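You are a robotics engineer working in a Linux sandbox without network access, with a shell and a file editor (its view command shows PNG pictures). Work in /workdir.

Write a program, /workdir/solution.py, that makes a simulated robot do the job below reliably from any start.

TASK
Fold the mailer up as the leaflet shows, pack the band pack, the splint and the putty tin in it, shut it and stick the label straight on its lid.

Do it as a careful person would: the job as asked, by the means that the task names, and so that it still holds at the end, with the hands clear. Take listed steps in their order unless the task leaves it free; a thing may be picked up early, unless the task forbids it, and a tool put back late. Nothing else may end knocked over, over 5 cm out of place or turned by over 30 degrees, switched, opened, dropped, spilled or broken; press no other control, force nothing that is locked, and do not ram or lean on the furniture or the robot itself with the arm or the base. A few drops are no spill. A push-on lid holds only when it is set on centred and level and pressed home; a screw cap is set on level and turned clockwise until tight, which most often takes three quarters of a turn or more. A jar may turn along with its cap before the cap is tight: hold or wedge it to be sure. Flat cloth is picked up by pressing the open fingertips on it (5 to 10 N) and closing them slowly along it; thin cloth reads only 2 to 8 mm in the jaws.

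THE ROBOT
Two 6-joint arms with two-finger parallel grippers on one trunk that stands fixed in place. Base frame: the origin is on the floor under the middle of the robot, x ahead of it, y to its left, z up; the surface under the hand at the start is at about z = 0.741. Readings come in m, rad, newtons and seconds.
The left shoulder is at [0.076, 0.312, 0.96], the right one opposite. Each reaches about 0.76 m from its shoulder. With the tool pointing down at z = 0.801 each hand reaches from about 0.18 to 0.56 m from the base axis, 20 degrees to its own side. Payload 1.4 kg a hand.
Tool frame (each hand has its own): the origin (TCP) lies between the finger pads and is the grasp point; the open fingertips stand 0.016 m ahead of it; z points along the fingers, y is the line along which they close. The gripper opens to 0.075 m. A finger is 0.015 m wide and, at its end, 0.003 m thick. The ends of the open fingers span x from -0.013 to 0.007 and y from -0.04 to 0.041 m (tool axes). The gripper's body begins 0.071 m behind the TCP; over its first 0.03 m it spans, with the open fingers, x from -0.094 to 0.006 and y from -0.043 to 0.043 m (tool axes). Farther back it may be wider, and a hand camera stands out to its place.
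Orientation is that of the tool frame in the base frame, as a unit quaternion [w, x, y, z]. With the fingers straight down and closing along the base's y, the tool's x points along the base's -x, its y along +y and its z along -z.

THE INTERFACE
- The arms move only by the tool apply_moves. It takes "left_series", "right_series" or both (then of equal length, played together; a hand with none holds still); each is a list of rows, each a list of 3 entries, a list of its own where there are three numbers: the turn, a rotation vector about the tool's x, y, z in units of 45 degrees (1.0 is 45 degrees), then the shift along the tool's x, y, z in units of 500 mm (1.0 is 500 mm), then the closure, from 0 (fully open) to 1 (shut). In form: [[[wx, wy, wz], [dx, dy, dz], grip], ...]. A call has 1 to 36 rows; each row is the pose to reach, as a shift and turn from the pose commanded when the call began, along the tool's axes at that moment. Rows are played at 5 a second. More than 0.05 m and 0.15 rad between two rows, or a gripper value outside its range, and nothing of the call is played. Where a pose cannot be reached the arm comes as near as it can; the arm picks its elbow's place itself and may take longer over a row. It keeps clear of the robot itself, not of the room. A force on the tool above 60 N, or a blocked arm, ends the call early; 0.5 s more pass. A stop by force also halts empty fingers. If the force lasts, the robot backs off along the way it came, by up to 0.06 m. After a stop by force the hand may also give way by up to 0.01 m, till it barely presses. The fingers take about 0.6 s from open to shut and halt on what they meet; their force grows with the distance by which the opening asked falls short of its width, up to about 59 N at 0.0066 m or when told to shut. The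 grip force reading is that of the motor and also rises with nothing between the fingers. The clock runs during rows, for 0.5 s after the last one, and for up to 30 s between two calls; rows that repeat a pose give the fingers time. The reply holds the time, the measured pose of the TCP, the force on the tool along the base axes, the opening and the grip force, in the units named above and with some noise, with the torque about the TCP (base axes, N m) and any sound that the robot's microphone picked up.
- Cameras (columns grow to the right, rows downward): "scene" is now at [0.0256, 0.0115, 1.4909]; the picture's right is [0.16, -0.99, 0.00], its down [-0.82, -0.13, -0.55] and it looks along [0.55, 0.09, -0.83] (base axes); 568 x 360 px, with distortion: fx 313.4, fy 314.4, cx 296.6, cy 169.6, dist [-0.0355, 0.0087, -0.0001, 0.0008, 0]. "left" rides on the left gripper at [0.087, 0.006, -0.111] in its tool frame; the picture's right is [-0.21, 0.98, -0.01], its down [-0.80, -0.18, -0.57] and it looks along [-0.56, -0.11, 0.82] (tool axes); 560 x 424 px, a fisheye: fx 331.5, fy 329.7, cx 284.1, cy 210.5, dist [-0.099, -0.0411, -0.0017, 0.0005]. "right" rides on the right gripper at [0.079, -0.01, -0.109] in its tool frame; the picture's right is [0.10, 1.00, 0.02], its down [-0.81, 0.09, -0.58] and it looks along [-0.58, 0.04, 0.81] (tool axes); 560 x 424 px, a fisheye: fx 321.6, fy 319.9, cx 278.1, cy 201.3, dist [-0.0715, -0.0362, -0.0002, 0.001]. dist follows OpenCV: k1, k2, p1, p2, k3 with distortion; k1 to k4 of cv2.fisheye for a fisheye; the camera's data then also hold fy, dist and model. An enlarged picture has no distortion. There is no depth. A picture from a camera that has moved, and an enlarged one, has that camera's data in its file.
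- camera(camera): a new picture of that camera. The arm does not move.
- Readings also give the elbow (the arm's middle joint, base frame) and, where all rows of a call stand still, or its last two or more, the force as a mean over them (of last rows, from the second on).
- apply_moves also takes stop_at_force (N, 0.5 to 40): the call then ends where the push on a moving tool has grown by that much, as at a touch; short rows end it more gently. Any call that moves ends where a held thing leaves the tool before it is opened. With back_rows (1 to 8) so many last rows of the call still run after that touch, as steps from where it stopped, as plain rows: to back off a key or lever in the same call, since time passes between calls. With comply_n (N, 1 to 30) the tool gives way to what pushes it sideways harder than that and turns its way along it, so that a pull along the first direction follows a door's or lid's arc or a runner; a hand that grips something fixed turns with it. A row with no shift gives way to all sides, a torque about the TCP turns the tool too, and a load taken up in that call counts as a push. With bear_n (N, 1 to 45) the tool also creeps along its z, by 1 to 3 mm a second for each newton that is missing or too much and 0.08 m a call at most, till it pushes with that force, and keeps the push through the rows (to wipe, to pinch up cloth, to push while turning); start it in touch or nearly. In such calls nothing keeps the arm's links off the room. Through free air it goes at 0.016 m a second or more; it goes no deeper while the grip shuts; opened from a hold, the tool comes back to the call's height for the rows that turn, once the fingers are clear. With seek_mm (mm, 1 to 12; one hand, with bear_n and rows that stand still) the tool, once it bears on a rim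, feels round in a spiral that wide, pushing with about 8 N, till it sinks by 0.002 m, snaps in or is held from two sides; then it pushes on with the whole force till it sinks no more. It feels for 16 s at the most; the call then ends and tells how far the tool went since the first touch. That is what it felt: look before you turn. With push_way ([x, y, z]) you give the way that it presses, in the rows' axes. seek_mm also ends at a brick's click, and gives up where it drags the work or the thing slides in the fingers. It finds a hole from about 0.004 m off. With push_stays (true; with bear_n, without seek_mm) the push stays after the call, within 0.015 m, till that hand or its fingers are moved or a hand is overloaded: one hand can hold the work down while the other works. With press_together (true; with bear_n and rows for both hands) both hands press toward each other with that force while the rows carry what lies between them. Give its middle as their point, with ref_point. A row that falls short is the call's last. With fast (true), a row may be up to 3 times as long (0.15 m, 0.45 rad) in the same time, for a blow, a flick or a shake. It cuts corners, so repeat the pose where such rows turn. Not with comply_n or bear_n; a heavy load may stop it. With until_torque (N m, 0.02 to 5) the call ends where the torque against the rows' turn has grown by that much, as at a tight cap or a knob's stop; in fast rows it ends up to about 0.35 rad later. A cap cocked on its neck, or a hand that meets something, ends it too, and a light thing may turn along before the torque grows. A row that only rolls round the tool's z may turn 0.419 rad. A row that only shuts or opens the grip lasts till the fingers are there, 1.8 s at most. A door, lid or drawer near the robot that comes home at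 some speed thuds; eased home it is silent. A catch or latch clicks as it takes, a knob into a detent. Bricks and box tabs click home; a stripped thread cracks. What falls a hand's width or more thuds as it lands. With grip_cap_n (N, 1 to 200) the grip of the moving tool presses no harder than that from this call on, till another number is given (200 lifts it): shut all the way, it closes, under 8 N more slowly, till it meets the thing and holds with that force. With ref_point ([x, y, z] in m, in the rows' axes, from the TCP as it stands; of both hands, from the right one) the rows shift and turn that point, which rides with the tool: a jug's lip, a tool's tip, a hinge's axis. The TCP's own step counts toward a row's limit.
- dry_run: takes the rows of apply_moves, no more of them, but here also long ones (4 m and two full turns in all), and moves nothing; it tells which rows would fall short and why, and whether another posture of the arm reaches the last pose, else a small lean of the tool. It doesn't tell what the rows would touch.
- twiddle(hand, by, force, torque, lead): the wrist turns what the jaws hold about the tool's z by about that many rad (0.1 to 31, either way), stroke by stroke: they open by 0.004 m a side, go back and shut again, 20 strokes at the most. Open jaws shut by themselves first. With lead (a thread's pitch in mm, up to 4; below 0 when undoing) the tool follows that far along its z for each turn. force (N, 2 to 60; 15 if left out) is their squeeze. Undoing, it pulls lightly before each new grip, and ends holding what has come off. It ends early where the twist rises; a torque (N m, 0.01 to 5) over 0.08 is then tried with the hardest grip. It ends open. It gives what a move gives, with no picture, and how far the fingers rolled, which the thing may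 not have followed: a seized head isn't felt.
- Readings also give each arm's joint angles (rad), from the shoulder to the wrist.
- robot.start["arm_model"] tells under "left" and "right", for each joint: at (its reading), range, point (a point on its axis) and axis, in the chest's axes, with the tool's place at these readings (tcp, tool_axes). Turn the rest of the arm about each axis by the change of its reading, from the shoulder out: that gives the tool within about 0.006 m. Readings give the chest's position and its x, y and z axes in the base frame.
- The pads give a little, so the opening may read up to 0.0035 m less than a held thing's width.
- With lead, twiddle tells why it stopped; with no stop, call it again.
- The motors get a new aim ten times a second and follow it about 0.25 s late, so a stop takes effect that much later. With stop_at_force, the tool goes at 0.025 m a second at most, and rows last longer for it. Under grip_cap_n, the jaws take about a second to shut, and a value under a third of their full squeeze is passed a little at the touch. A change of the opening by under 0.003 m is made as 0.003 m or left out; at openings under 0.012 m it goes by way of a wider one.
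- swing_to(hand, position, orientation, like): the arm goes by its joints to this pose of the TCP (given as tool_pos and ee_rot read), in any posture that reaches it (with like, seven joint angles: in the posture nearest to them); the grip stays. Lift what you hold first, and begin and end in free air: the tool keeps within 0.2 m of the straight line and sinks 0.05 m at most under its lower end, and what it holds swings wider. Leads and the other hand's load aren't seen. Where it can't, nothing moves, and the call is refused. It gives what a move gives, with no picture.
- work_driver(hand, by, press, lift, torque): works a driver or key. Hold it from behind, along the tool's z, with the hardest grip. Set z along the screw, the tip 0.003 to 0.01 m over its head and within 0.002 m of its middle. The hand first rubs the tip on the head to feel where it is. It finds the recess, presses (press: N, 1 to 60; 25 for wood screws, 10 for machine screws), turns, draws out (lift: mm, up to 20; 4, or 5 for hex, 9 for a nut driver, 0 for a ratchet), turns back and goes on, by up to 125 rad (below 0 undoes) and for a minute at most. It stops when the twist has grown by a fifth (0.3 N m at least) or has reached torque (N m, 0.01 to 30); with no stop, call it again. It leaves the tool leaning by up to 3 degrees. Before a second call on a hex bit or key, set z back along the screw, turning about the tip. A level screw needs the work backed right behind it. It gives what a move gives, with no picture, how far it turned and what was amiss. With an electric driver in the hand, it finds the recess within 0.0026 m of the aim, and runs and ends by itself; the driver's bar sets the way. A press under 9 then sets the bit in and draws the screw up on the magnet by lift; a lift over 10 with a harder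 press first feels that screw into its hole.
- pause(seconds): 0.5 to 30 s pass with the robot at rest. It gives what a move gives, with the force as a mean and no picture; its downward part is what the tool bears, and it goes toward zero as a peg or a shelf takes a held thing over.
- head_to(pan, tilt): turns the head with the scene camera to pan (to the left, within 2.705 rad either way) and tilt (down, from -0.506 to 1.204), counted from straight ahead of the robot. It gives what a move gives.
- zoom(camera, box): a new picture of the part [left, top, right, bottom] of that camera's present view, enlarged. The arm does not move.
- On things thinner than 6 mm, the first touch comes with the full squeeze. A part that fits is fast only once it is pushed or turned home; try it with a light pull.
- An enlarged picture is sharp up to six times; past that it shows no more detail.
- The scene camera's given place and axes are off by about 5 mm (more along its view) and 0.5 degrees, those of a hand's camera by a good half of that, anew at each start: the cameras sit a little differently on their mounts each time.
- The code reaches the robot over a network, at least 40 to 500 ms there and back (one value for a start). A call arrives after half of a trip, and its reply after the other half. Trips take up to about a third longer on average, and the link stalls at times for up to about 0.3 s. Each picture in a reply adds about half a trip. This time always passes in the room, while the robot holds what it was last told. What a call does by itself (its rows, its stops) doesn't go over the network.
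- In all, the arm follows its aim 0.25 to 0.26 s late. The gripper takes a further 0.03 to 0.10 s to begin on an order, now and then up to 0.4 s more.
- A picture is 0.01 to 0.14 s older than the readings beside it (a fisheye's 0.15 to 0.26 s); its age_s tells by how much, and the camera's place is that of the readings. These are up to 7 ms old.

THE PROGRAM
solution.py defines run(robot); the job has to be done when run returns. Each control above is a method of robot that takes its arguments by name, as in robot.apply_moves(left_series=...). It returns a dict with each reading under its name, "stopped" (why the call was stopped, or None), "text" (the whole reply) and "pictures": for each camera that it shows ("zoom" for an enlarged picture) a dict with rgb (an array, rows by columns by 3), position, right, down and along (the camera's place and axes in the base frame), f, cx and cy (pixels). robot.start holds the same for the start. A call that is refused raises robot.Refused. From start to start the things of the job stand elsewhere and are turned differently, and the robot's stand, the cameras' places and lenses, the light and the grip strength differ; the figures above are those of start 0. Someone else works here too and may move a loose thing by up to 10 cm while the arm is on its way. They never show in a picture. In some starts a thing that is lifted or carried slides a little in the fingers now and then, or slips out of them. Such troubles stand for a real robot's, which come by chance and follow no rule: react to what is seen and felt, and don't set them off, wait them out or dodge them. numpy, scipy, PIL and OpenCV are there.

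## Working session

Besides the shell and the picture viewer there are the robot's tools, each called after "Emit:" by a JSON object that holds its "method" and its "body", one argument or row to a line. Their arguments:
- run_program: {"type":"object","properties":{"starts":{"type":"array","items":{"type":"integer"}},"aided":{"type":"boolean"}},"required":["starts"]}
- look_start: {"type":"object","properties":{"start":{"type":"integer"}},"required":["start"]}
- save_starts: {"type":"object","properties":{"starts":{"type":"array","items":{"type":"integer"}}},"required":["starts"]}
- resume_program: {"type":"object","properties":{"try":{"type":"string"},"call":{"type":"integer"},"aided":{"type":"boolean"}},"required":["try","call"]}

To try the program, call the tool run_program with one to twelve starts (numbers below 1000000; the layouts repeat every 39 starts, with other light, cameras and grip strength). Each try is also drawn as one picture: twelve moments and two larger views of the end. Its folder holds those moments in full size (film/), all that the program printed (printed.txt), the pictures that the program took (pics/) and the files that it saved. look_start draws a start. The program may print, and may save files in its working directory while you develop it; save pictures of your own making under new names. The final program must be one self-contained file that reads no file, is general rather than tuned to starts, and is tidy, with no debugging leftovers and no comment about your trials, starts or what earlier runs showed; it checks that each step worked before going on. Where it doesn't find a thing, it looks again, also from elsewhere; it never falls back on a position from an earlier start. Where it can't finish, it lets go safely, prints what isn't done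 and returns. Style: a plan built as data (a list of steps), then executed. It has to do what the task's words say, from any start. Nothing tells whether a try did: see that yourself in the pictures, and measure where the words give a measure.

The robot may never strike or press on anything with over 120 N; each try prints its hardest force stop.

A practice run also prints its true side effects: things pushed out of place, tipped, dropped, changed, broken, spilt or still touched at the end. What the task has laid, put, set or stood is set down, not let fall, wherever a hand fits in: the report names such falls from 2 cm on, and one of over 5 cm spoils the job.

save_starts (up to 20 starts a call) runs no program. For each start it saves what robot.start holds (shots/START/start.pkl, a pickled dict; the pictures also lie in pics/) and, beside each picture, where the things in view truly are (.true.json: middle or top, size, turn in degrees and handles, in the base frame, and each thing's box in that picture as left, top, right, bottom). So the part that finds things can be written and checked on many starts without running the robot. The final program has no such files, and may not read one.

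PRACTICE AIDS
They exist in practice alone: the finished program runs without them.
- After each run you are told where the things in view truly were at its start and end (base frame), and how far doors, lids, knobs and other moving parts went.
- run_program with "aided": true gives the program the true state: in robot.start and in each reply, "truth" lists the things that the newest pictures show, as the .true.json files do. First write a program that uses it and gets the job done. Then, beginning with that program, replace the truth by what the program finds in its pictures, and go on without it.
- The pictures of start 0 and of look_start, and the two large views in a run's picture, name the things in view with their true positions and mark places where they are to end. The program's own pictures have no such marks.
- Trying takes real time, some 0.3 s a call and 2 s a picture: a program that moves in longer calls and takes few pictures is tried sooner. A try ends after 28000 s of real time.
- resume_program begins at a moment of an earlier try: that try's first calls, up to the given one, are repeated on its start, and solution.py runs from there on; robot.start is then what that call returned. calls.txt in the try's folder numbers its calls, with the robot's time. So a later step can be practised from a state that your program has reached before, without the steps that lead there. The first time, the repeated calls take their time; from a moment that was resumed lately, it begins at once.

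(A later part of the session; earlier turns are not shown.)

Emit:
{"method": "run_program", "body": {
  "starts": [195,197,200,202,205,208,213,215,218,222,226,231],
  "aided": true
}}

```text
start 195: the program ran to its end; ended at 480 s after 257 calls; force stops 1, the hardest at 60 N; side effects: none; picture: runs/143_start195/film.png
truly, at the start (base frame, m): mailer middle [0.407, -0.006, 0.742], turned -87.0 degrees; band pack middle [0.591, 0.289, 0.75], turned 86.0 degrees; mailer inside top [0.411, -0.006, 0.744], turned -87.0 degrees; splint middle [0.506, 0.372, 0.75], turned -136.0 degrees; putty tin middle [0.495, -0.28, 0.751], turned 84.0 degrees; label middle [0.784, -0.195, 0.816], turned -46.0 degrees; mailer right front ear middle [0.322, -0.139, 0.742], turned to -0.0 degrees (shut 90.0, open 0.0); mailer front wall middle [0.314, -0.011, 0.742], turned to 0.0 degrees (shut 90.0, open 0.0); mailer right outer wall middle [0.414, -0.141, 0.742], turned to 0.0 degrees (shut 90.0, open 0.0); mailer right wall top middle [0.416, -0.176, 0.742], turned to 0.0 degrees (shut 90.0, open 0.0); mailer right inner wall middle [0.418, -0.21, 0.742], turned to 0.0 degrees (shut 90.0, open 0.0); mailer right back ear middle [0.505, -0.129, 0.742], turned to 0.0 degrees (shut 90.0, open 0.0); mailer back wall middle [0.5, -0.002, 0.742], turned to -0.0 degrees (shut 90.0, open 0.0); mailer left front ear middle [0.309, 0.116, 0.742], turned to -0.0 degrees (shut 90.0, open 0.0); mailer left outer wall middle [0.4, 0.128, 0.742], turned to 0.0 degrees (shut 90.0, open 0.0); mailer left wall top middle [0.398, 0.163, 0.742], turned to 0.0 degrees (shut 90.0, open 0.0)
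truly, at the end (base frame, m): mailer middle [0.468, 0.035, 0.742], turned -83.0 degrees; band pack middle [0.35, 0.501, 0.75], turned 180.0 degrees; mailer inside top [0.472, 0.035, 0.744], turned -83.0 degrees; splint middle [0.506, 0.372, 0.75], turned -136.0 degrees; putty tin middle [0.495, -0.28, 0.751], turned 84.0 degrees; label middle [0.784, -0.195, 0.816], turned -46.0 degrees; mailer left inner wall middle [0.443, 0.237, 0.742], turned to 0.0 degrees (shut 90.0, open 0.0); mailer left wall top middle [0.447, 0.203, 0.742], turned to 0.0 degrees (shut 90.0, open 0.0); mailer left front ear middle [0.362, 0.15, 0.744], turned to 0.1 degrees (shut 90.0, open 0.0); mailer left outer wall middle [0.452, 0.169, 0.742], turned to -0.0 degrees (shut 90.0, open 0.0)
truly, parts that move: mailer right front ear turns from 90 (shut) to 0 (open) degrees: -0 at the start, -0 to 1.4 on the way, 1.3 at the end; mailer front wall turns from 90 (shut) to 0 (open) degrees: 0 at the start, 0 to 13.9 on the way, 2.6 at the end; mailer right outer wall turns from 90 (shut) to 0 (open) degrees: 0 at the start, -0.7 to 1.3 on the way, 0.7 at the end; mailer right wall top turns from 90 (shut) to 0 (open) degrees: 0 at the start, -0.4 to 0.2 on the way, 0.2 at the end; mailer right inner wall turns from 90 (shut) to 0 (open) degrees: 0 at the start, -0.1 to 0.1 on the way, 0.1 at the end; mailer right back ear turns from 90 (shut) to 0 (open) degrees: 0 at the start, -0.1 to 0.7 on the way, 0.7 at the end; mailer back wall turns from 90 (shut) to 0 (open) degrees: -0 at the start, -4.2 to 14.8 on the way, -0.4 at the end; mailer left front ear turns from 90 (shut) to 0 (open) degrees: -0 at the start, -0 to 0.1 on the way, 0.1 at the end

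start 197: the program ran to its end; ended at 1607 s after 729 calls; force stops 0; side effects: none; picture: runs/143_start197/film.png
truly, at the start (base frame, m): mailer middle [0.359, -0.017, 0.75], turned -85.0 degrees; band pack middle [0.51, -0.392, 0.757], turned 120.0 degrees; mailer inside top [0.363, -0.016, 0.751], turned -85.0 degrees; splint middle [0.675, 0.162, 0.758], turned -128.0 degrees; putty tin middle [0.606, 0.229, 0.757], turned 114.0 degrees; label middle [0.626, -0.321, 0.823], turned -93.0 degrees; mailer right wall top middle [0.373, -0.186, 0.75], turned to 0.0 degrees (shut 90.0, open 0.0); mailer right inner wall middle [0.375, -0.22, 0.75], turned to 0.0 degrees (shut 90.0, open 0.0); mailer right outer wall middle [0.37, -0.151, 0.75], turned to 0.0 degrees (shut 90.0, open 0.0); mailer right front ear middle [0.278, -0.151, 0.75], turned to -0.0 degrees (shut 90.0, open 0.0); mailer right back ear middle [0.461, -0.137, 0.75], turned to 0.0 degrees (shut 90.0, open 0.0); mailer front wall middle [0.267, -0.024, 0.75], turned to 0.0 degrees (shut 90.0, open 0.0); mailer back wall middle [0.452, -0.009, 0.75], turned to -0.0 degrees (shut 90.0, open 0.0); mailer right lid wing middle [0.553, -0.117, 0.75], turned to 0.0 degrees (shut 90.0, open 0.0); mailer left inner wall middle [0.343, 0.187, 0.75], turned to 0.0 degrees (shut 90.0, open 0.0); mailer lid middle [0.543, -0.002, 0.75], turned to -0.0 degrees (shut 90.0, open 0.0)
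truly, at the end (base frame, m): mailer middle [0.609, -0.003, 0.75], turned -102.0 degrees; band pack middle [0.634, 0.05, 0.76], turned 159.0 degrees; splint middle [0.605, -0.071, 0.761], turned 167.0 degrees; putty tin middle [0.602, -0.005, 0.76], turned 141.0 degrees; label middle [0.626, -0.321, 0.823], turned -93.0 degrees
truly, parts that move: mailer right wall top turns from 90 (shut) to 0 (open) degrees: 0 at the start, -11.6 to 80.4 on the way, 76 at the end; mailer right inner wall turns from 90 (shut) to 0 (open) degrees: 0 at the start, 0 to 129.5 on the way, 102.9 at the end; mailer right outer wall turns from 90 (shut) to 0 (open) degrees: 0 at the start, -0.1 to 91.3 on the way, 89.7 at the end; mailer right front ear turns from 90 (shut) to 0 (open) degrees: -0 at the start, -38.9 to 145.9 on the way, 89.6 at the end; mailer right back ear turns from 90 (shut) to 0 (open) degrees: 0 at the start, -42.4 to 144.5 on the way, 89.6 at the end; mailer front wall turns from 90 (shut) to 0 (open) degrees: 0 at the start, 0 to 150.9 on the way, 91 at the end; mailer back wall turns from 90 (shut) to 0 (open) degrees: -0 at the start, -0.5 to 151.3 on the way, 91.2 at the end; mailer right lid wing turns from 90 (shut) to 0 (open) degrees: 0 at the start, -1.6 to 154 on the way, 90.4 at the end

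start 200: the program ran to its end; ended at 1545 s after 686 calls; force stops 0; side effects: none; picture: runs/143_start200/film.png
truly, at the start (base frame, m): mailer middle [0.335, 0.062, 0.746], turned -84.0 degrees; band pack middle [0.52, 0.307, 0.754], turned 88.0 degrees; mailer inside top [0.339, 0.062, 0.748], turned -84.0 degrees; splint middle [0.279, 0.351, 0.754], turned -38.0 degrees; putty tin middle [0.341, -0.392, 0.754], turned -83.0 degrees; label middle [0.514, -0.235, 0.82], turned -58.0 degrees; mailer right outer wall middle [0.348, -0.073, 0.746], turned to 0.0 degrees (shut 90.0, open 0.0); mailer right wall top middle [0.351, -0.107, 0.746], turned to 0.0 degrees (shut 90.0, open 0.0); mailer right inner wall middle [0.355, -0.142, 0.746], turned to 0.0 degrees (shut 90.0, open 0.0); mailer right front ear middle [0.256, -0.074, 0.746], turned to -0.0 degrees (shut 90.0, open 0.0); mailer right back ear middle [0.438, -0.056, 0.746], turned to 0.0 degrees (shut 90.0, open 0.0); mailer left outer wall middle [0.321, 0.196, 0.746], turned to 0.0 degrees (shut 90.0, open 0.0); mailer left front ear middle [0.231, 0.179, 0.746], turned to -0.0 degrees (shut 90.0, open 0.0); mailer left wall top middle [0.318, 0.231, 0.746], turned to 0.0 degrees (shut 90.0, open 0.0); mailer front wall middle [0.242, 0.053, 0.746], turned to 0.0 degrees (shut 90.0, open 0.0); mailer left inner wall middle [0.315, 0.265, 0.746], turned to 0.0 degrees (shut 90.0, open 0.0)
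truly, at the end (base frame, m): mailer middle [0.533, 0.04, 0.746], turned -99.0 degrees; band pack middle [0.531, -0.02, 0.757], turned 173.0 degrees; splint middle [0.548, 0.101, 0.757], turned -12.0 degrees; putty tin middle [0.539, 0.04, 0.757], turned -92.0 degrees; label middle [0.514, -0.235, 0.82], turned -58.0 degrees; label feeder middle [0.545, -0.215, 0.782], turned -58.0 degrees
truly, parts that move: mailer right outer wall turns from 90 (shut) to 0 (open) degrees: 0 at the start, -2.1 to 90.4 on the way, 89.6 at the end; mailer right wall top turns from 90 (shut) to 0 (open) degrees: 0 at the start, -0.1 to 80.4 on the way, 80.4 at the end; mailer right inner wall turns from 90 (shut) to 0 (open) degrees: 0 at the start, 0 to 107.7 on the way, 98.8 at the end; mailer right front ear turns from 90 (shut) to 0 (open) degrees: -0 at the start, -32.4 to 147.8 on the way, 89.5 at the end; mailer right back ear turns from 90 (shut) to 0 (open) degrees: 0 at the start, -35.3 to 144.6 on the way, 89.5 at the end; mailer left outer wall turns from 90 (shut) to 0 (open) degrees: 0 at the start, 0 to 90.5 on the way, 89.7 at the end; mailer left front ear turns from 90 (shut) to 0 (open) degrees: -0 at the start, -32.4 to 146 on the way, 89.6 at the end; mailer left wall top turns from 90 (shut) to 0 (open) degrees: 0 at the start, 0 to 80.1 on the way, 78.1 at the end

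start 202: the program ran to its end; ended at 1516 s after 774 calls; force stops 0; side effects: none; picture: runs/143_start202/film.png
truly, at the start (base frame, m): mailer middle [0.344, 0.067, 0.75], turned -96.0 degrees; band pack middle [0.333, -0.313, 0.758], turned -95.0 degrees; mailer inside top [0.348, 0.067, 0.751], turned -96.0 degrees; splint middle [0.498, 0.356, 0.758], turned 85.0 degrees; putty tin middle [0.566, 0.27, 0.758], turned -132.0 degrees; label middle [0.451, -0.279, 0.823], turned -86.0 degrees; mailer right wall top middle [0.327, -0.102, 0.75], turned to 0.0 degrees (shut 90.0, open 0.0); mailer right outer wall middle [0.331, -0.067, 0.75], turned to 0.0 degrees (shut 90.0, open 0.0); mailer right inner wall middle [0.324, -0.136, 0.75], turned to 0.0 degrees (shut 90.0, open 0.0); mailer left outer wall middle [0.358, 0.202, 0.75], turned to 0.0 degrees (shut 90.0, open 0.0); mailer left front ear middle [0.266, 0.203, 0.75], turned to -0.0 degrees (shut 90.0, open 0.0); mailer right front ear middle [0.24, -0.05, 0.75], turned to -0.0 degrees (shut 90.0, open 0.0); mailer front wall middle [0.252, 0.077, 0.75], turned to 0.0 degrees (shut 90.0, open 0.0); mailer right back ear middle [0.423, -0.069, 0.75], turned to 0.0 degrees (shut 90.0, open 0.0); mailer left wall top middle [0.362, 0.236, 0.75], turned to 0.0 degrees (shut 90.0, open 0.0); mailer left inner wall middle [0.365, 0.27, 0.75], turned to 0.0 degrees (shut 90.0, open 0.0)
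truly, at the end (base frame, m): mailer middle [0.488, 0.067, 0.75], turned -85.0 degrees; band pack middle [0.48, 0.121, 0.761], turned -176.0 degrees; mailer inside top [0.492, 0.068, 0.751], turned -85.0 degrees; splint middle [0.493, 0.014, 0.761], turned 179.0 degrees; putty tin middle [0.498, 0.065, 0.761], turned -122.0 degrees; label middle [0.451, -0.279, 0.823], turned -86.0 degrees; label feeder middle [0.488, -0.277, 0.786], turned -86.0 degrees; mailer left lid wing middle [0.487, 0.16, 0.851], turned to 89.8 degrees (shut 90.0, open 0.0); mailer left wall top middle [0.479, 0.167, 0.813], turned to 80.2 degrees (shut 90.0, open 0.0); mailer left outer wall middle [0.478, 0.171, 0.782], turned to 89.6 degrees (shut 90.0, open 0.0); mailer left inner wall middle [0.479, 0.163, 0.783], turned to 99.0 degrees (shut 90.0, open 0.0); mailer tuck flap middle [0.467, 0.066, 0.936], turned to 1.4 degrees (shut 90.0, open 0.0)
truly, parts that move: mailer right wall top turns from 90 (shut) to 0 (open) degrees: 0 at the start, 0 to 80.9 on the way, 80.9 at the end; mailer right outer wall turns from 90 (shut) to 0 (open) degrees: 0 at the start, -2.4 to 90.4 on the way, 89.6 at the end; mailer right inner wall turns from 90 (shut) to 0 (open) degrees: 0 at the start, 0 to 108.5 on the way, 98.4 at the end; mailer left outer wall turns from 90 (shut) to 0 (open) degrees: 0 at the start, 0 to 92.5 on the way, 89.6 at the end; mailer left front ear turns from 90 (shut) to 0 (open) degrees: -0 at the start, -28.9 to 144.1 on the way, 89.5 at the end; mailer right front ear turns from 90 (shut) to 0 (open) degrees: -0 at the start, -28.9 to 149 on the way, 89.5 at the end; mailer front wall turns from 90 (shut) to 0 (open) degrees: 0 at the start, 0 to 148.9 on the way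, 89.5 at the end; mailer right back ear turns from 90 (shut) to 0 (open) degrees: 0 at the start, -28 to 139.6 on the way, 89.5 at the end

start 205: the program ran to its end; ended at 725 s after 334 calls; force stops 0; side effects: none; picture: runs/143_start205/film.png
truly, at the start (base frame, m): mailer middle [0.434, -0.068, 0.732], turned -78.0 degrees; band pack middle [0.349, -0.361, 0.739], turned 50.0 degrees; mailer inside top [0.438, -0.067, 0.734], turned -78.0 degrees; splint middle [0.54, 0.191, 0.739], turned 112.0 degrees; putty tin middle [0.429, 0.199, 0.74], turned 23.0 degrees; label middle [0.542, -0.343, 0.806], turned -105.0 degrees; mailer left front ear middle [0.318, 0.039, 0.732], turned to -0.0 degrees (shut 90.0, open 0.0); mailer front wall middle [0.343, -0.086, 0.732], turned to 0.0 degrees (shut 90.0, open 0.0); mailer left outer wall middle [0.407, 0.064, 0.732], turned to 0.0 degrees (shut 90.0, open 0.0); mailer left wall top middle [0.4, 0.099, 0.732], turned to 0.0 degrees (shut 90.0, open 0.0); mailer left inner wall middle [0.393, 0.132, 0.732], turned to 0.0 degrees (shut 90.0, open 0.0); mailer left back ear middle [0.498, 0.075, 0.732], turned to 0.0 degrees (shut 90.0, open 0.0); mailer right front ear middle [0.369, -0.211, 0.732], turned to -0.0 degrees (shut 90.0, open 0.0); mailer back wall middle [0.525, -0.049, 0.732], turned to -0.0 degrees (shut 90.0, open 0.0); mailer right outer wall middle [0.461, -0.2, 0.732], turned to 0.0 degrees (shut 90.0, open 0.0); mailer right wall top middle [0.468, -0.234, 0.732], turned to 0.0 degrees (shut 90.0, open 0.0)
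truly, at the end (base frame, m): mailer middle [0.398, 0.045, 0.732], turned -93.0 degrees; band pack middle [0.349, -0.361, 0.739], turned 50.0 degrees; mailer inside top [0.402, 0.045, 0.734], turned -93.0 degrees; splint middle [0.528, 0.439, 0.739], turned -180.0 degrees; putty tin middle [0.392, 0.439, 0.74], turned 27.0 degrees; label middle [0.542, -0.343, 0.806], turned -105.0 degrees; mailer left inner wall middle [0.408, 0.249, 0.732], turned to 0.1 degrees (shut 90.0, open 0.0); mailer left wall top middle [0.406, 0.215, 0.732], turned to 0.1 degrees (shut 90.0, open 0.0); mailer left lid wing middle [0.483, 0.157, 0.855], turned to 1.0 degrees (shut 90.0, open 0.0); mailer left front ear middle [0.363, 0.148, 0.767], turned to 87.2 degrees (shut 90.0, open 0.0); label feeder middle [0.577, -0.353, 0.768], turned -105.0 degrees; mailer left outer wall middle [0.405, 0.18, 0.732], turned to 0.0 degrees (shut 90.0, open 0.0); mailer right inner wall middle [0.388, -0.158, 0.738], turned to 2.6 degrees (shut 90.0, open 0.0); mailer left back ear middle [0.443, 0.147, 0.767], turned to 82.9 degrees (shut 90.0, open 0.0); mailer right wall top middle [0.39, -0.124, 0.732], turned to 6.4 degrees (shut 90.0, open 0.0); mailer right front ear middle [0.32, -0.078, 0.761], turned to -9.2 degrees (shut 90.0, open 0.0)
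truly, parts that move: mailer left front ear turns from 90 (shut) to 0 (open) degrees: -0 at the start, -22.7 to 151.3 on the way, 87.2 at the end; mailer front wall turns from 90 (shut) to 0 (open) degrees: 0 at the start, 0 to 146.4 on the way, 79.2 at the end; mailer left outer wall turns from 90 (shut) to 0 (open) degrees: 0 at the start, 0 to 0.6 on the way, 0 at the end; mailer left wall top turns from 90 (shut) to 0 (open) degrees: 0 at the start, 0 to 0.2 on the way, 0.1 at the end; mailer left inner wall turns from 90 (shut) to 0 (open) degrees: 0 at the start, 0 to 0.1 on the way, 0.1 at the end; mailer left back ear turns from 90 (shut) to 0 (open) degrees: 0 at the start, -24.3 to 144.1 on the way, 82.9 at the end; mailer right front ear turns from 90 (shut) to 0 (open) degrees: -0 at the start, -22.7 to 0.1 on the way, -9.2 at the end; mailer back wall turns from 90 (shut) to 0 (open) degrees: -0 at the start, -1.3 to 148.1 on the way, 80.1 at the end

start 208: the program ran to its end; ended at 1654 s after 925 calls; force stops 0; side effects: none; picture: runs/143_start208/film.png
truly, at the start (base frame, m): mailer middle [0.454, 0.065, 0.744], turned 35.0 degrees; band pack middle [0.607, -0.306, 0.752], turned 35.0 degrees; mailer inside top [0.452, 0.068, 0.746], turned 35.0 degrees; splint middle [0.228, 0.353, 0.752], turned -179.0 degrees; putty tin middle [0.53, 0.379, 0.752], turned -123.0 degrees; label middle [0.515, -0.19, 0.818], turned -63.0 degrees; mailer lid middle [0.348, 0.216, 0.744], turned to -0.0 degrees (shut 90.0, open 0.0); mailer back wall middle [0.401, 0.141, 0.744], turned to -0.0 degrees (shut 90.0, open 0.0); mailer left lid wing middle [0.253, 0.15, 0.744], turned to 0.0 degrees (shut 90.0, open 0.0); mailer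 left back ear middle [0.297, 0.066, 0.744], turned to 0.0 degrees (shut 90.0, open 0.0); mailer tuck flap middle [0.298, 0.287, 0.744], turned to -0.0 degrees (shut 90.0, open 0.0); mailer right lid wing middle [0.442, 0.283, 0.744], turned to 0.0 degrees (shut 90.0, open 0.0); mailer right back ear middle [0.506, 0.213, 0.744], turned to 0.0 degrees (shut 90.0, open 0.0); mailer left outer wall middle [0.344, -0.013, 0.744], turned to 0.0 degrees (shut 90.0, open 0.0); mailer left wall top middle [0.316, -0.033, 0.744], turned to 0.0 degrees (shut 90.0, open 0.0); mailer right outer wall middle [0.565, 0.143, 0.744], turned to 0.0 degrees (shut 90.0, open 0.0)
truly, at the end (base frame, m): mailer middle [0.375, 0.077, 0.757], turned -86.0 degrees; band pack middle [0.607, -0.306, 0.752], turned 35.0 degrees; mailer inside top [0.38, 0.077, 0.758], turned -86.0 degrees; splint middle [0.228, 0.353, 0.752], turned -179.0 degrees; putty tin middle [0.356, 0.502, 0.752], turned -114.0 degrees; label middle [0.514, -0.191, 0.818], turned -63.0 degrees; mailer left inner wall middle [0.361, 0.28, 0.758], turned to 0.1 degrees (shut 90.0, open 0.0); mailer left wall top middle [0.364, 0.246, 0.757], turned to -0.0 degrees (shut 90.0, open 0.0); mailer left front ear middle [0.283, 0.198, 0.788], turned to 0.0 degrees (shut 90.0, open 0.0); mailer left outer wall middle [0.366, 0.211, 0.757], turned to 0.3 degrees (shut 90.0, open 0.0); mailer left back ear middle [0.457, 0.204, 0.761], turned to 36.4 degrees (shut 90.0, open 0.0); mailer right inner wall middle [0.39, -0.127, 0.759], turned to 1.0 degrees (shut 90.0, open 0.0); mailer front wall middle [0.29, 0.071, 0.788], turned to 25.0 degrees (shut 90.0, open 0.0); mailer right wall top middle [0.387, -0.093, 0.758],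 turned to 0.9 degrees (shut 90.0, open 0.0); label feeder middle [0.547, -0.174, 0.78], turned -63.0 degrees; mailer right front ear middle [0.3, -0.056, 0.788], turned to 0.3 degrees (shut 90.0, open 0.0)
truly, parts that move: mailer lid turns from 90 (shut) to 0 (open) degrees: -0 at the start, -3.5 to 2.5 on the way, 0.1 at the end; mailer back wall turns from 90 (shut) to 0 (open) degrees: -0 at the start, -0.1 to 30.7 on the way, 11.7 at the end; mailer left lid wing turns from 90 (shut) to 0 (open) degrees: 0 at the start, -4.8 to 1.1 on the way, 0.4 at the end; mailer left back ear turns from 90 (shut) to 0 (open) degrees: 0 at the start, 0 to 73.3 on the way, 36.4 at the end; mailer tuck flap turns from 90 (shut) to 0 (open) degrees: -0 at the start, -1.1 to 1.8 on the way, 0.4 at the end; mailer right lid wing turns from 90 (shut) to 0 (open) degrees: 0 at the start, 0 to 0.7 on the way, 0.2 at the end; mailer right back ear turns from 90 (shut) to 0 (open) degrees: 0 at the start, 0 to 1.3 on the way, 1.3 at the end; mailer left outer wall turns from 90 (shut) to 0 (open) degrees: 0 at the start, -0.2 to 0.8 on the way, 0.3 at the end

start 213: the program ran to its end; ended at 895 s after 392 calls; force stops 0; side effects: none; picture: runs/143_start213/film.png
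truly, at the start (base frame, m): mailer middle [0.304, 0.117, 0.749], turned -98.0 degrees; band pack middle [0.343, 0.451, 0.756], turned 103.0 degrees; mailer inside top [0.308, 0.116, 0.75], turned -98.0 degrees; splint middle [0.233, -0.177, 0.757], turned 96.0 degrees; putty tin middle [0.257, 0.416, 0.756], turned -162.0 degrees; label middle [0.442, -0.198, 0.822], turned -61.0 degrees; mailer right outer wall middle [0.285, -0.017, 0.749], turned to 0.0 degrees (shut 90.0, open 0.0); mailer right wall top middle [0.28, -0.051, 0.749], turned to 0.0 degrees (shut 90.0, open 0.0); mailer left wall top middle [0.329, 0.285, 0.749], turned to 0.0 degrees (shut 90.0, open 0.0); mailer left front ear middle [0.232, 0.256, 0.749], turned to -0.0 degrees (shut 90.0, open 0.0); mailer left outer wall middle [0.324, 0.251, 0.749], turned to 0.0 degrees (shut 90.0, open 0.0); mailer left inner wall middle [0.334, 0.319, 0.749], turned to 0.0 degrees (shut 90.0, open 0.0); mailer right inner wall middle [0.275, -0.085, 0.749], turned to 0.0 degrees (shut 90.0, open 0.0); mailer right front ear middle [0.195, 0.004, 0.749], turned to -0.0 degrees (shut 90.0, open 0.0); mailer right back ear middle [0.377, -0.022, 0.749], turned to 0.0 degrees (shut 90.0, open 0.0); mailer left back ear middle [0.413, 0.23, 0.749], turned to 0.0 degrees (shut 90.0, open 0.0)
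truly, at the end (base frame, m): mailer middle [0.398, 0.128, 0.749], turned -94.0 degrees; band pack middle [0.343, 0.451, 0.756], turned 103.0 degrees; mailer inside top [0.402, 0.128, 0.75], turned -94.0 degrees; splint middle [0.233, -0.177, 0.757], turned 96.0 degrees; putty tin middle [0.257, 0.416, 0.756], turned -162.0 degrees; label middle [0.442, -0.198, 0.822], turned -61.0 degrees; mailer left inner wall middle [0.412, 0.331, 0.76], turned to -0.0 degrees (shut 90.0, open 0.0); mailer left wall top middle [0.41, 0.297, 0.756], turned to 0.3 degrees (shut 90.0, open 0.0); mailer left front ear middle [0.366, 0.234, 0.783], turned to 83.1 degrees (shut 90.0, open 0.0); mailer left lid wing middle [0.484, 0.238, 0.871], turned to 0.6 degrees (shut 90.0, open 0.0); mailer left outer wall middle [0.407, 0.263, 0.752], turned to 6.2 degrees (shut 90.0, open 0.0); mailer left back ear middle [0.444, 0.229, 0.782], turned to 82.0 degrees (shut 90.0, open 0.0); mailer front wall middle [0.332, 0.133, 0.78], turned to 81.6 degrees (shut 90.0, open 0.0); mailer tuck flap middle [0.488, 0.122, 0.958], turned to 0.0 degrees (shut 90.0, open 0.0); label feeder middle [0.475, -0.18, 0.785], turned -61.0 degrees; mailer lid middle [0.476, 0.123, 0.871], turned to 0.6 degrees (shut 90.0, open 0.0)
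truly, parts that move: mailer right outer wall turns from 90 (shut) to 0 (open) degrees: 0 at the start, -2.1 to 2.1 on the way, 0 at the end; mailer right wall top turns from 90 (shut) to 0 (open) degrees: 0 at the start, 0 to 20.3 on the way, 5.6 at the end; mailer left wall top turns from 90 (shut) to 0 (open) degrees: 0 at the start, -1.6 to 0.7 on the way, 0.3 at the end; mailer left front ear turns from 90 (shut) to 0 (open) degrees: -0 at the start, -62.1 to 146.8 on the way, 83.1 at the end; mailer left outer wall turns from 90 (shut) to 0 (open) degrees: 0 at the start, 0 to 37.9 on the way, 6.2 at the end; mailer left inner wall turns from 90 (shut) to 0 (open) degrees: 0 at the start, -1.4 to 0.2 on the way, -0 at the end; mailer right inner wall turns from 90 (shut) to 0 (open) degrees: 0 at the start, 0 to 18.2 on the way, 4.4 at the end; mailer right front ear turns from 90 (shut) to 0 (open) degrees: -0 at the start, -62.1 to 148 on the way, 83 at the end

start 215: the program ran to its end; ended at 822 s after 368 calls; force stops 0; side effects: kit label is still touched; picture: runs/143_start215/film.png
truly, at the start (base frame, m): mailer middle [0.309, 0.08, 0.744], turned -92.0 degrees; band pack middle [0.374, -0.409, 0.751], turned -5.0 degrees; mailer inside top [0.312, 0.08, 0.745], turned -92.0 degrees; splint middle [0.449, 0.275, 0.751], turned -1.0 degrees; putty tin middle [0.534, 0.352, 0.752], turned 76.0 degrees; label middle [0.484, -0.267, 0.817], turned -96.0 degrees; mailer right inner wall middle [0.301, -0.124, 0.744], turned to 0.0 degrees (shut 90.0, open 0.0); mailer right wall top middle [0.302, -0.09, 0.744], turned to 0.0 degrees (shut 90.0, open 0.0); mailer left outer wall middle [0.314, 0.215, 0.744], turned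 to 0.0 degrees (shut 90.0, open 0.0); mailer left back ear middle [0.405, 0.204, 0.744], turned to 0.0 degrees (shut 90.0, open 0.0); mailer right outer wall middle [0.303, -0.055, 0.744], turned to 0.0 degrees (shut 90.0, open 0.0); mailer left wall top middle [0.315, 0.25, 0.744], turned to 0.0 degrees (shut 90.0, open 0.0); mailer right back ear middle [0.395, -0.051, 0.744], turned to 0.0 degrees (shut 90.0, open 0.0); mailer left inner wall middle [0.316, 0.284, 0.744], turned to 0.0 degrees (shut 90.0, open 0.0); mailer back wall middle [0.402, 0.077, 0.744], turned to -0.0 degrees (shut 90.0, open 0.0); mailer right front ear middle [0.212, -0.044, 0.744], turned to -0.0 degrees (shut 90.0, open 0.0)
truly, at the end (base frame, m): mailer middle [0.388, 0.076, 0.744], turned -89.0 degrees; band pack middle [0.374, -0.409, 0.751], turned -5.0 degrees; mailer inside top [0.392, 0.076, 0.745], turned -89.0 degrees; splint middle [0.368, 0.474, 0.751], turned 1.0 degrees; putty tin middle [0.534, 0.352, 0.752], turned 76.0 degrees; label middle [0.215, -0.47, 1.058], turned 149.0 degrees; mailer left inner wall middle [0.383, 0.279, 0.749], turned to 2.3 degrees (shut 90.0, open 0.0); mailer left wall top middle [0.384, 0.245, 0.744], turned to 5.9 degrees (shut 90.0, open 0.0); mailer left lid wing middle [0.474, 0.193, 0.865], turned to 1.3 degrees (shut 90.0, open 0.0); mailer left front ear middle [0.349, 0.178, 0.776], turned to 82.4 degrees (shut 90.0, open 0.0); mailer left outer wall middle [0.385, 0.211, 0.744], turned to 0.0 degrees (shut 90.0, open 0.0); label feeder middle [0.521, -0.275, 0.78], turned -93.0 degrees; mailer left back ear middle [0.427, 0.179, 0.779], turned to 83.5 degrees (shut 90.0, open 0.0); mailer right inner wall middle [0.393, -0.129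, 0.744], turned to 0.2 degrees (shut 90.0, open 0.0); mailer front wall middle [0.324, 0.074, 0.775], turned to 84.7 degrees (shut 90.0, open 0.0); mailer tuck flap middle [0.496, 0.078, 0.949], turned to 0.1 degrees (shut 90.0, open 0.0)
truly, parts that move: mailer right inner wall turns from 90 (shut) to 0 (open) degrees: 0 at the start, 0 to 0.2 on the way, 0.2 at the end; mailer right wall top turns from 90 (shut) to 0 (open) degrees: 0 at the start, 0 to 0.9 on the way, 0.8 at the end; mailer left outer wall turns from 90 (shut) to 0 (open) degrees: 0 at the start, -2.3 to 2.1 on the way, 0 at the end; mailer left back ear turns from 90 (shut) to 0 (open) degrees: 0 at the start, -28.1 to 146.4 on the way, 83.5 at the end; mailer right outer wall turns from 90 (shut) to 0 (open) degrees: 0 at the start, -0.1 to 0.8 on the way, 0 at the end; mailer left wall top turns from 90 (shut) to 0 (open) degrees: 0 at the start, -0.1 to 22.8 on the way, 5.9 at the end; mailer right back ear turns from 90 (shut) to 0 (open) degrees: 0 at the start, -30.6 to 144 on the way, 83 at the end; mailer left inner wall turns from 90 (shut) to 0 (open) degrees: 0 at the start, 0 to 16.1 on the way, 2.3 at the end

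start 218: the program ran to its end; ended at 702 s after 333 calls; force stops 0; side effects: none; picture: runs/143_start218/film.png
truly, at the start (base frame, m): mailer middle [0.266, 0.171, 0.749], turned -92.0 degrees; band pack middle [0.32, -0.213, 0.757], turned 90.0 degrees; mailer inside top [0.27, 0.171, 0.751], turned -92.0 degrees; splint middle [0.439, 0.473, 0.757], turned 89.0 degrees; putty tin middle [0.329, 0.489, 0.758], turned 52.0 degrees; label middle [0.568, -0.09, 0.823], turned -99.0 degrees; mailer left inner wall middle [0.272, 0.375, 0.749], turned to 0.0 degrees (shut 90.0, open 0.0); mailer left wall top middle [0.271, 0.341, 0.749], turned to 0.0 degrees (shut 90.0, open 0.0); mailer left back ear middle [0.362, 0.296, 0.749], turned to 0.0 degrees (shut 90.0, open 0.0); mailer left outer wall middle [0.27, 0.306, 0.749], turned to 0.0 degrees (shut 90.0, open 0.0); mailer left lid wing middle [0.455, 0.281, 0.749], turned to 0.0 degrees (shut 90.0, open 0.0); mailer left front ear middle [0.178, 0.301, 0.749], turned to -0.0 degrees (shut 90.0, open 0.0); mailer back wall middle [0.359, 0.169, 0.749], turned to -0.0 degrees (shut 90.0, open 0.0); mailer lid middle [0.451, 0.166, 0.749], turned to -0.0 degrees (shut 90.0, open 0.0); mailer front wall middle [0.174, 0.174, 0.749], turned to 0.0 degrees (shut 90.0, open 0.0); mailer leaflet middle [0.624, 0.56, 0.881], turned -75.0 degrees
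truly, at the end (base frame, m): mailer middle [0.403, 0.037, 0.749], turned -93.0 degrees; band pack middle [0.408, -0.362, 0.757], turned 0.0 degrees; mailer inside top [0.407, 0.037, 0.751], turned -93.0 degrees; splint middle [0.439, 0.473, 0.757], turned 89.0 degrees; putty tin middle [0.329, 0.489, 0.758], turned 52.0 degrees; label middle [0.568, -0.09, 0.823], turned -99.0 degrees; mailer left inner wall middle [0.416, 0.241, 0.749], turned to -0.0 degrees (shut 90.0, open 0.0); mailer left wall top middle [0.414, 0.207, 0.749], turned to 0.1 degrees (shut 90.0, open 0.0); mailer left lid wing middle [0.478, 0.148, 0.873], turned to -0.0 degrees (shut 90.0, open 0.0); mailer left front ear middle [0.37, 0.141, 0.784], turned to 86.7 degrees (shut 90.0, open 0.0); mailer right inner wall middle [0.391, -0.166, 0.756], turned to 4.7 degrees (shut 90.0, open 0.0); mailer left outer wall middle [0.411, 0.172, 0.749], turned to 0.0 degrees (shut 90.0, open 0.0); mailer leaflet middle [0.624, 0.56, 0.881], turned -75.0 degrees; mailer left back ear middle [0.448, 0.139, 0.783], turned to 81.8 degrees (shut 90.0, open 0.0); mailer right wall top middle [0.393, -0.132, 0.75], turned to 6.2 degrees (shut 90.0, open 0.0); mailer right front ear middle [0.326, -0.085, 0.779], turned to -7.8 degrees (shut 90.0, open 0.0)
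truly, parts that move: mailer left inner wall turns from 90 (shut) to 0 (open) degrees: 0 at the start, 0 to 0.3 on the way, -0 at the end; mailer left wall top turns from 90 (shut) to 0 (open) degrees: 0 at the start, 0 to 0.3 on the way, 0.1 at the end; mailer left back ear turns from 90 (shut) to 0 (open) degrees: 0 at the start, -23.6 to 143.7 on the way, 81.8 at the end; mailer left outer wall turns from 90 (shut) to 0 (open) degrees: 0 at the start, 0 to 0.7 on the way, 0 at the end; mailer left lid wing turns from 90 (shut) to 0 (open) degrees: 0 at the start, 0 to 0.7 on the way, -0 at the end; mailer left front ear turns from 90 (shut) to 0 (open) degrees: -0 at the start, -20.2 to 150.4 on the way, 86.7 at the end; mailer back wall turns from 90 (shut) to 0 (open) degrees: -0 at the start, -1.7 to 149 on the way, 82.9 at the end; mailer lid turns from 90 (shut) to 0 (open) degrees: -0 at the start, -1.3 to 24.1 on the way, 8.3 at the end

start 222: the program ran to its end; ended at 291 s after 188 calls; force stops 0; side effects: none; picture: runs/143_start222/film.png
truly, at the start (base frame, m): mailer middle [0.42, 0.025, 0.746], turned 11.0 degrees; band pack middle [0.515, 0.321, 0.754], turned 27.0 degrees; mailer inside top [0.419, 0.029, 0.748], turned 11.0 degrees; splint middle [0.31, 0.382, 0.754], turned -74.0 degrees; putty tin middle [0.251, -0.194, 0.755], turned 95.0 degrees; label middle [0.591, -0.216, 0.82], turned -69.0 degrees; mailer lid middle [0.384, 0.206, 0.746], turned to -0.0 degrees (shut 90.0, open 0.0); mailer tuck flap middle [0.367, 0.292, 0.746], turned to -0.0 degrees (shut 90.0, open 0.0); mailer left lid wing middle [0.271, 0.184, 0.746], turned to 0.0 degrees (shut 90.0, open 0.0); mailer back wall middle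 [0.402, 0.116, 0.746], turned to -0.0 degrees (shut 90.0, open 0.0); mailer left back ear middle [0.277, 0.09, 0.746], turned to 0.0 degrees (shut 90.0, open 0.0); mailer left front ear middle [0.313, -0.09, 0.746], turned to -0.0 degrees (shut 90.0, open 0.0); mailer left wall top middle [0.253, -0.008, 0.746], turned to 0.0 degrees (shut 90.0, open 0.0); mailer right lid wing middle [0.497, 0.229, 0.746], turned to 0.0 degrees (shut 90.0, open 0.0); mailer left inner wall middle [0.22, -0.015, 0.746], turned to 0.0 degrees (shut 90.0, open 0.0); mailer left outer wall middle [0.288, -0.002, 0.746], turned to 0.0 degrees (shut 90.0, open 0.0)
truly, at the end (base frame, m): mailer middle [0.42, 0.024, 0.747], turned 11.0 degrees; band pack middle [0.355, 0.518, 0.754], turned 0.0 degrees; mailer inside top [0.419, 0.028, 0.748], turned 11.0 degrees; splint middle [0.31, 0.382, 0.754], turned -74.0 degrees; putty tin middle [0.416, -0.356, 0.755], turned 158.0 degrees; label middle [0.591, -0.216, 0.82], turned -69.0 degrees; mailer tuck flap middle [0.367, 0.292, 0.747], turned to -0.0 degrees (shut 90.0, open 0.0); mailer left lid wing middle [0.271, 0.184, 0.747], turned to 0.0 degrees (shut 90.0, open 0.0); mailer lid middle [0.384, 0.205, 0.747], turned to 0.0 degrees (shut 90.0, open 0.0); mailer right lid wing middle [0.497, 0.229, 0.747], turned to 0.0 degrees (shut 90.0, open 0.0); mailer left back ear middle [0.281, 0.091, 0.761], turned to 32.9 degrees (shut 90.0, open 0.0); mailer left front ear middle [0.313, -0.09, 0.747], turned to 0.0 degrees (shut 90.0, open 0.0); mailer back wall middle [0.402, 0.116, 0.746], turned to -0.0 degrees (shut 90.0, open 0.0)
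truly, parts that move: mailer lid turns from 90 (shut) to 0 (open) degrees: -0 at the start, -0 to -0 on the way, 0 at the end; mailer tuck flap turns from 90 (shut) to 0 (open) degrees: -0 at the start, -0 to -0 on the way, -0 at the end; mailer left lid wing turns from 90 (shut) to 0 (open) degrees: 0 at the start, 0 to 0 on the way, 0 at the end; mailer back wall turns from 90 (shut) to 0 (open) degrees: -0 at the start, -0 to -0 on the way, -0 at the end; mailer left back ear turns from 90 (shut) to 0 (open) degrees: 0 at the start, 0 to 66.2 on the way, 32.9 at the end; mailer left front ear turns from 90 (shut) to 0 (open) degrees: -0 at the start, -0 to -0 on the way, 0 at the end; mailer left wall top turns from 90 (shut) to 0 (open) degrees: 0 at the start, 0 to 0 on the way, -0 at the end; mailer right lid wing turns from 90 (shut) to 0 (open) degrees: 0 at the start, 0 to 0 on the way, 0 at the end

start 226: the program ran to its end; ended at 1040 s after 429 calls; force stops 0; side effects: none; picture: runs/143_start226/film.png
truly, at the start (base frame, m): mailer middle [0.479, 0.021, 0.741], turned 124.0 degrees; band pack middle [0.447, -0.414, 0.749], turned -6.0 degrees; mailer inside top [0.476, 0.019, 0.742], turned 124.0 degrees; splint middle [0.279, 0.41, 0.748], turned -159.0 degrees; putty tin middle [0.494, 0.282, 0.749], turned -119.0 degrees; label middle [0.546, -0.293, 0.814], turned -79.0 degrees; mailer right back ear middle [0.332, 0.076, 0.741], turned to 0.0 degrees (shut 90.0, open 0.0); mailer right wall top middle [0.384, 0.162, 0.741], turned to 0.0 degrees (shut 90.0, open 0.0); mailer right inner wall middle [0.365, 0.191, 0.741], turned to 0.0 degrees (shut 90.0, open 0.0); mailer right outer wall middle [0.404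, 0.133, 0.741], turned to 0.0 degrees (shut 90.0, open 0.0); mailer right lid wing middle [0.261, 0.014, 0.741], turned to 0.0 degrees (shut 90.0, open 0.0); mailer back wall middle [0.401, -0.031, 0.741], turned to -0.0 degrees (shut 90.0, open 0.0); mailer right front ear middle [0.484, 0.178, 0.741], turned to -0.0 degrees (shut 90.0, open 0.0); mailer lid middle [0.326, -0.082, 0.741], turned to 0.0 degrees (shut 90.0, open 0.0); mailer front wall middle [0.556, 0.073, 0.741], turned to 0.0 degrees (shut 90.0, open 0.0); mailer tuck flap middle [0.253, -0.131, 0.741], turned to -0.0 degrees (shut 90.0, open 0.0)
truly, at the end (base frame, m): mailer middle [0.396, 0.041, 0.741], turned -88.0 degrees; band pack middle [0.447, -0.414, 0.749], turned -6.0 degrees; mailer inside top [0.4, 0.041, 0.742], turned -88.0 degrees; splint middle [0.279, 0.41, 0.748], turned -159.0 degrees; putty tin middle [0.325, 0.546, 0.749], turned -117.0 degrees; label middle [0.546, -0.293, 0.814], turned -79.0 degrees; mailer left inner wall middle [0.389, 0.245, 0.749], turned to -1.4 degrees (shut 90.0, open 0.0); mailer left wall top middle [0.39, 0.21, 0.747], turned to -1.6 degrees (shut 90.0, open 0.0); mailer left lid wing middle [0.467, 0.159, 0.864], turned to 1.0 degrees (shut 90.0, open 0.0); mailer left front ear middle [0.356, 0.144, 0.772], turned to 79.7 degrees (shut 90.0, open 0.0); mailer left outer wall middle [0.391, 0.176, 0.744], turned to 5.8 degrees (shut 90.0, open 0.0); mailer right inner wall middle [0.402, -0.163, 0.746], turned to 1.9 degrees (shut 90.0, open 0.0); mailer left back ear middle [0.43, 0.146, 0.774], turned to 81.1 degrees (shut 90.0, open 0.0); label feeder middle [0.583, -0.286, 0.777], turned -79.0 degrees; mailer right wall top middle [0.401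, -0.129, 0.741], turned to 6.8 degrees (shut 90.0, open 0.0); mailer right lid wing middle [0.474, -0.072, 0.864], turned to 0.9 degrees (shut 90.0, open 0.0)
truly, parts that move: mailer right back ear turns from 90 (shut) to 0 (open) degrees: 0 at the start, -38.4 to 144.5 on the way, 82.7 at the end; mailer right wall top turns from 90 (shut) to 0 (open) degrees: 0 at the start, -0.1 to 23.4 on the way, 6.8 at the end; mailer right inner wall turns from 90 (shut) to 0 (open) degrees: 0 at the start, 0 to 15.5 on the way, 1.9 at the end; mailer right outer wall turns from 90 (shut) to 0 (open) degrees: 0 at the start, -2.5 to 2.1 on the way, 0 at the end; mailer right lid wing turns from 90 (shut) to 0 (open) degrees: 0 at the start, 0 to 1.1 on the way, 0.9 at the end; mailer back wall turns from 90 (shut) to 0 (open) degrees: -0 at the start, -0.3 to 150.5 on the way, 83.1 at the end; mailer right front ear turns from 90 (shut) to 0 (open) degrees: -0 at the start, -45.4 to 146.8 on the way, 84.1 at the end; mailer lid turns from 90 (shut) to 0 (open) degrees: 0 at the start, -0.3 to 12 on the way, 1 at the end

start 231: the program ran to its end; ended at 1443 s after 574 calls; force stops 0; side effects: none; picture: runs/143_start231/film.png
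truly, at the start (base frame, m): mailer middle [0.251, 0.193, 0.741], turned -87.0 degrees; band pack middle [0.294, 0.49, 0.749], turned -100.0 degrees; mailer inside top [0.255, 0.193, 0.743], turned -87.0 degrees; splint middle [0.447, 0.411, 0.748], turned -45.0 degrees; putty tin middle [0.335, -0.196, 0.749], turned -45.0 degrees; label middle [0.511, -0.182, 0.815], turned -110.0 degrees; mailer right wall top middle [0.261, 0.024, 0.741], turned to 0.0 degrees (shut 90.0, open 0.0); mailer right inner wall middle [0.263, -0.011, 0.741], turned to 0.0 degrees (shut 90.0, open 0.0); mailer right outer wall middle [0.259, 0.058, 0.741], turned to 0.0 degrees (shut 90.0, open 0.0); mailer left back ear middle [0.335, 0.326, 0.741], turned to 0.0 degrees (shut 90.0, open 0.0); mailer left wall top middle [0.241, 0.363, 0.741], turned to 0.0 degrees (shut 90.0, open 0.0); mailer left outer wall middle [0.243, 0.328, 0.741], turned to 0.0 degrees (shut 90.0, open 0.0); mailer left inner wall middle [0.239, 0.397, 0.741], turned to 0.0 degrees (shut 90.0, open 0.0); mailer right back ear middle [0.35, 0.072, 0.741], turned to 0.0 degrees (shut 90.0, open 0.0); mailer right front ear middle [0.167, 0.061, 0.741], turned to -0.0 degrees (shut 90.0, open 0.0); mailer left lid wing middle [0.429, 0.319, 0.741], turned to 0.0 degrees (shut 90.0, open 0.0)
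truly, at the end (base frame, m): mailer middle [0.421, 0.088, 0.741], turned -95.0 degrees; band pack middle [0.294, 0.49, 0.749], turned -100.0 degrees; mailer inside top [0.425, 0.088, 0.743], turned -95.0 degrees; splint middle [0.447, 0.411, 0.748], turned -45.0 degrees; putty tin middle [0.426, -0.333, 0.749], turned -43.0 degrees; label middle [0.511, -0.182, 0.815], turned -110.0 degrees; mailer left lid wing middle [0.492, 0.198, 0.865], turned to 0.9 degrees (shut 90.0, open 0.0); mailer left wall top middle [0.43, 0.188, 0.805], turned to 80.6 degrees (shut 90.0, open 0.0); mailer left front ear middle [0.395, 0.191, 0.772], turned to 89.5 degrees (shut 90.0, open 0.0); mailer left outer wall middle [0.43, 0.191, 0.773], turned to 89.6 degrees (shut 90.0, open 0.0); mailer left inner wall middle [0.429, 0.184, 0.774], turned to 98.6 degrees (shut 90.0, open 0.0); mailer left back ear middle [0.465, 0.185, 0.772], turned to 89.5 degrees (shut 90.0, open 0.0); mailer tuck flap middle [0.479, 0.083, 0.952], turned to -0.0 degrees (shut 90.0, open 0.0); mailer front wall middle [0.359, 0.094, 0.773], turned to 89.1 degrees (shut 90.0, open 0.0); label feeder middle [0.546, -0.195, 0.777], turned -110.0 degrees; mailer right inner wall middle [0.405, -0.081, 0.808], turned to 5.6 degrees (shut 90.0, open 0.0)
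truly, parts that move: mailer right wall top turns from 90 (shut) to 0 (open) degrees: 0 at the start, 0 to 71 on the way, 39 at the end; mailer right inner wall turns from 90 (shut) to 0 (open) degrees: 0 at the start, 0 to 15.7 on the way, 5.6 at the end; mailer right outer wall turns from 90 (shut) to 0 (open) degrees: 0 at the start, -2.3 to 72.4 on the way, 29.2 at the end; mailer left back ear turns from 90 (shut) to 0 (open) degrees: 0 at the start, -23.4 to 138.3 on the way, 89.5 at the end; mailer left wall top turns from 90 (shut) to 0 (open) degrees: 0 at the start, 0 to 80.6 on the way, 80.6 at the end; mailer left outer wall turns from 90 (shut) to 0 (open) degrees: 0 at the start, 0 to 91.8 on the way, 89.6 at the end; mailer left inner wall turns from 90 (shut) to 0 (open) degrees: 0 at the start, 0 to 100.5 on the way, 98.6 at the end; mailer right back ear turns from 90 (shut) to 0 (open) degrees: 0 at the start, -28.6 to 141.5 on the way, 81.2 at the end
```

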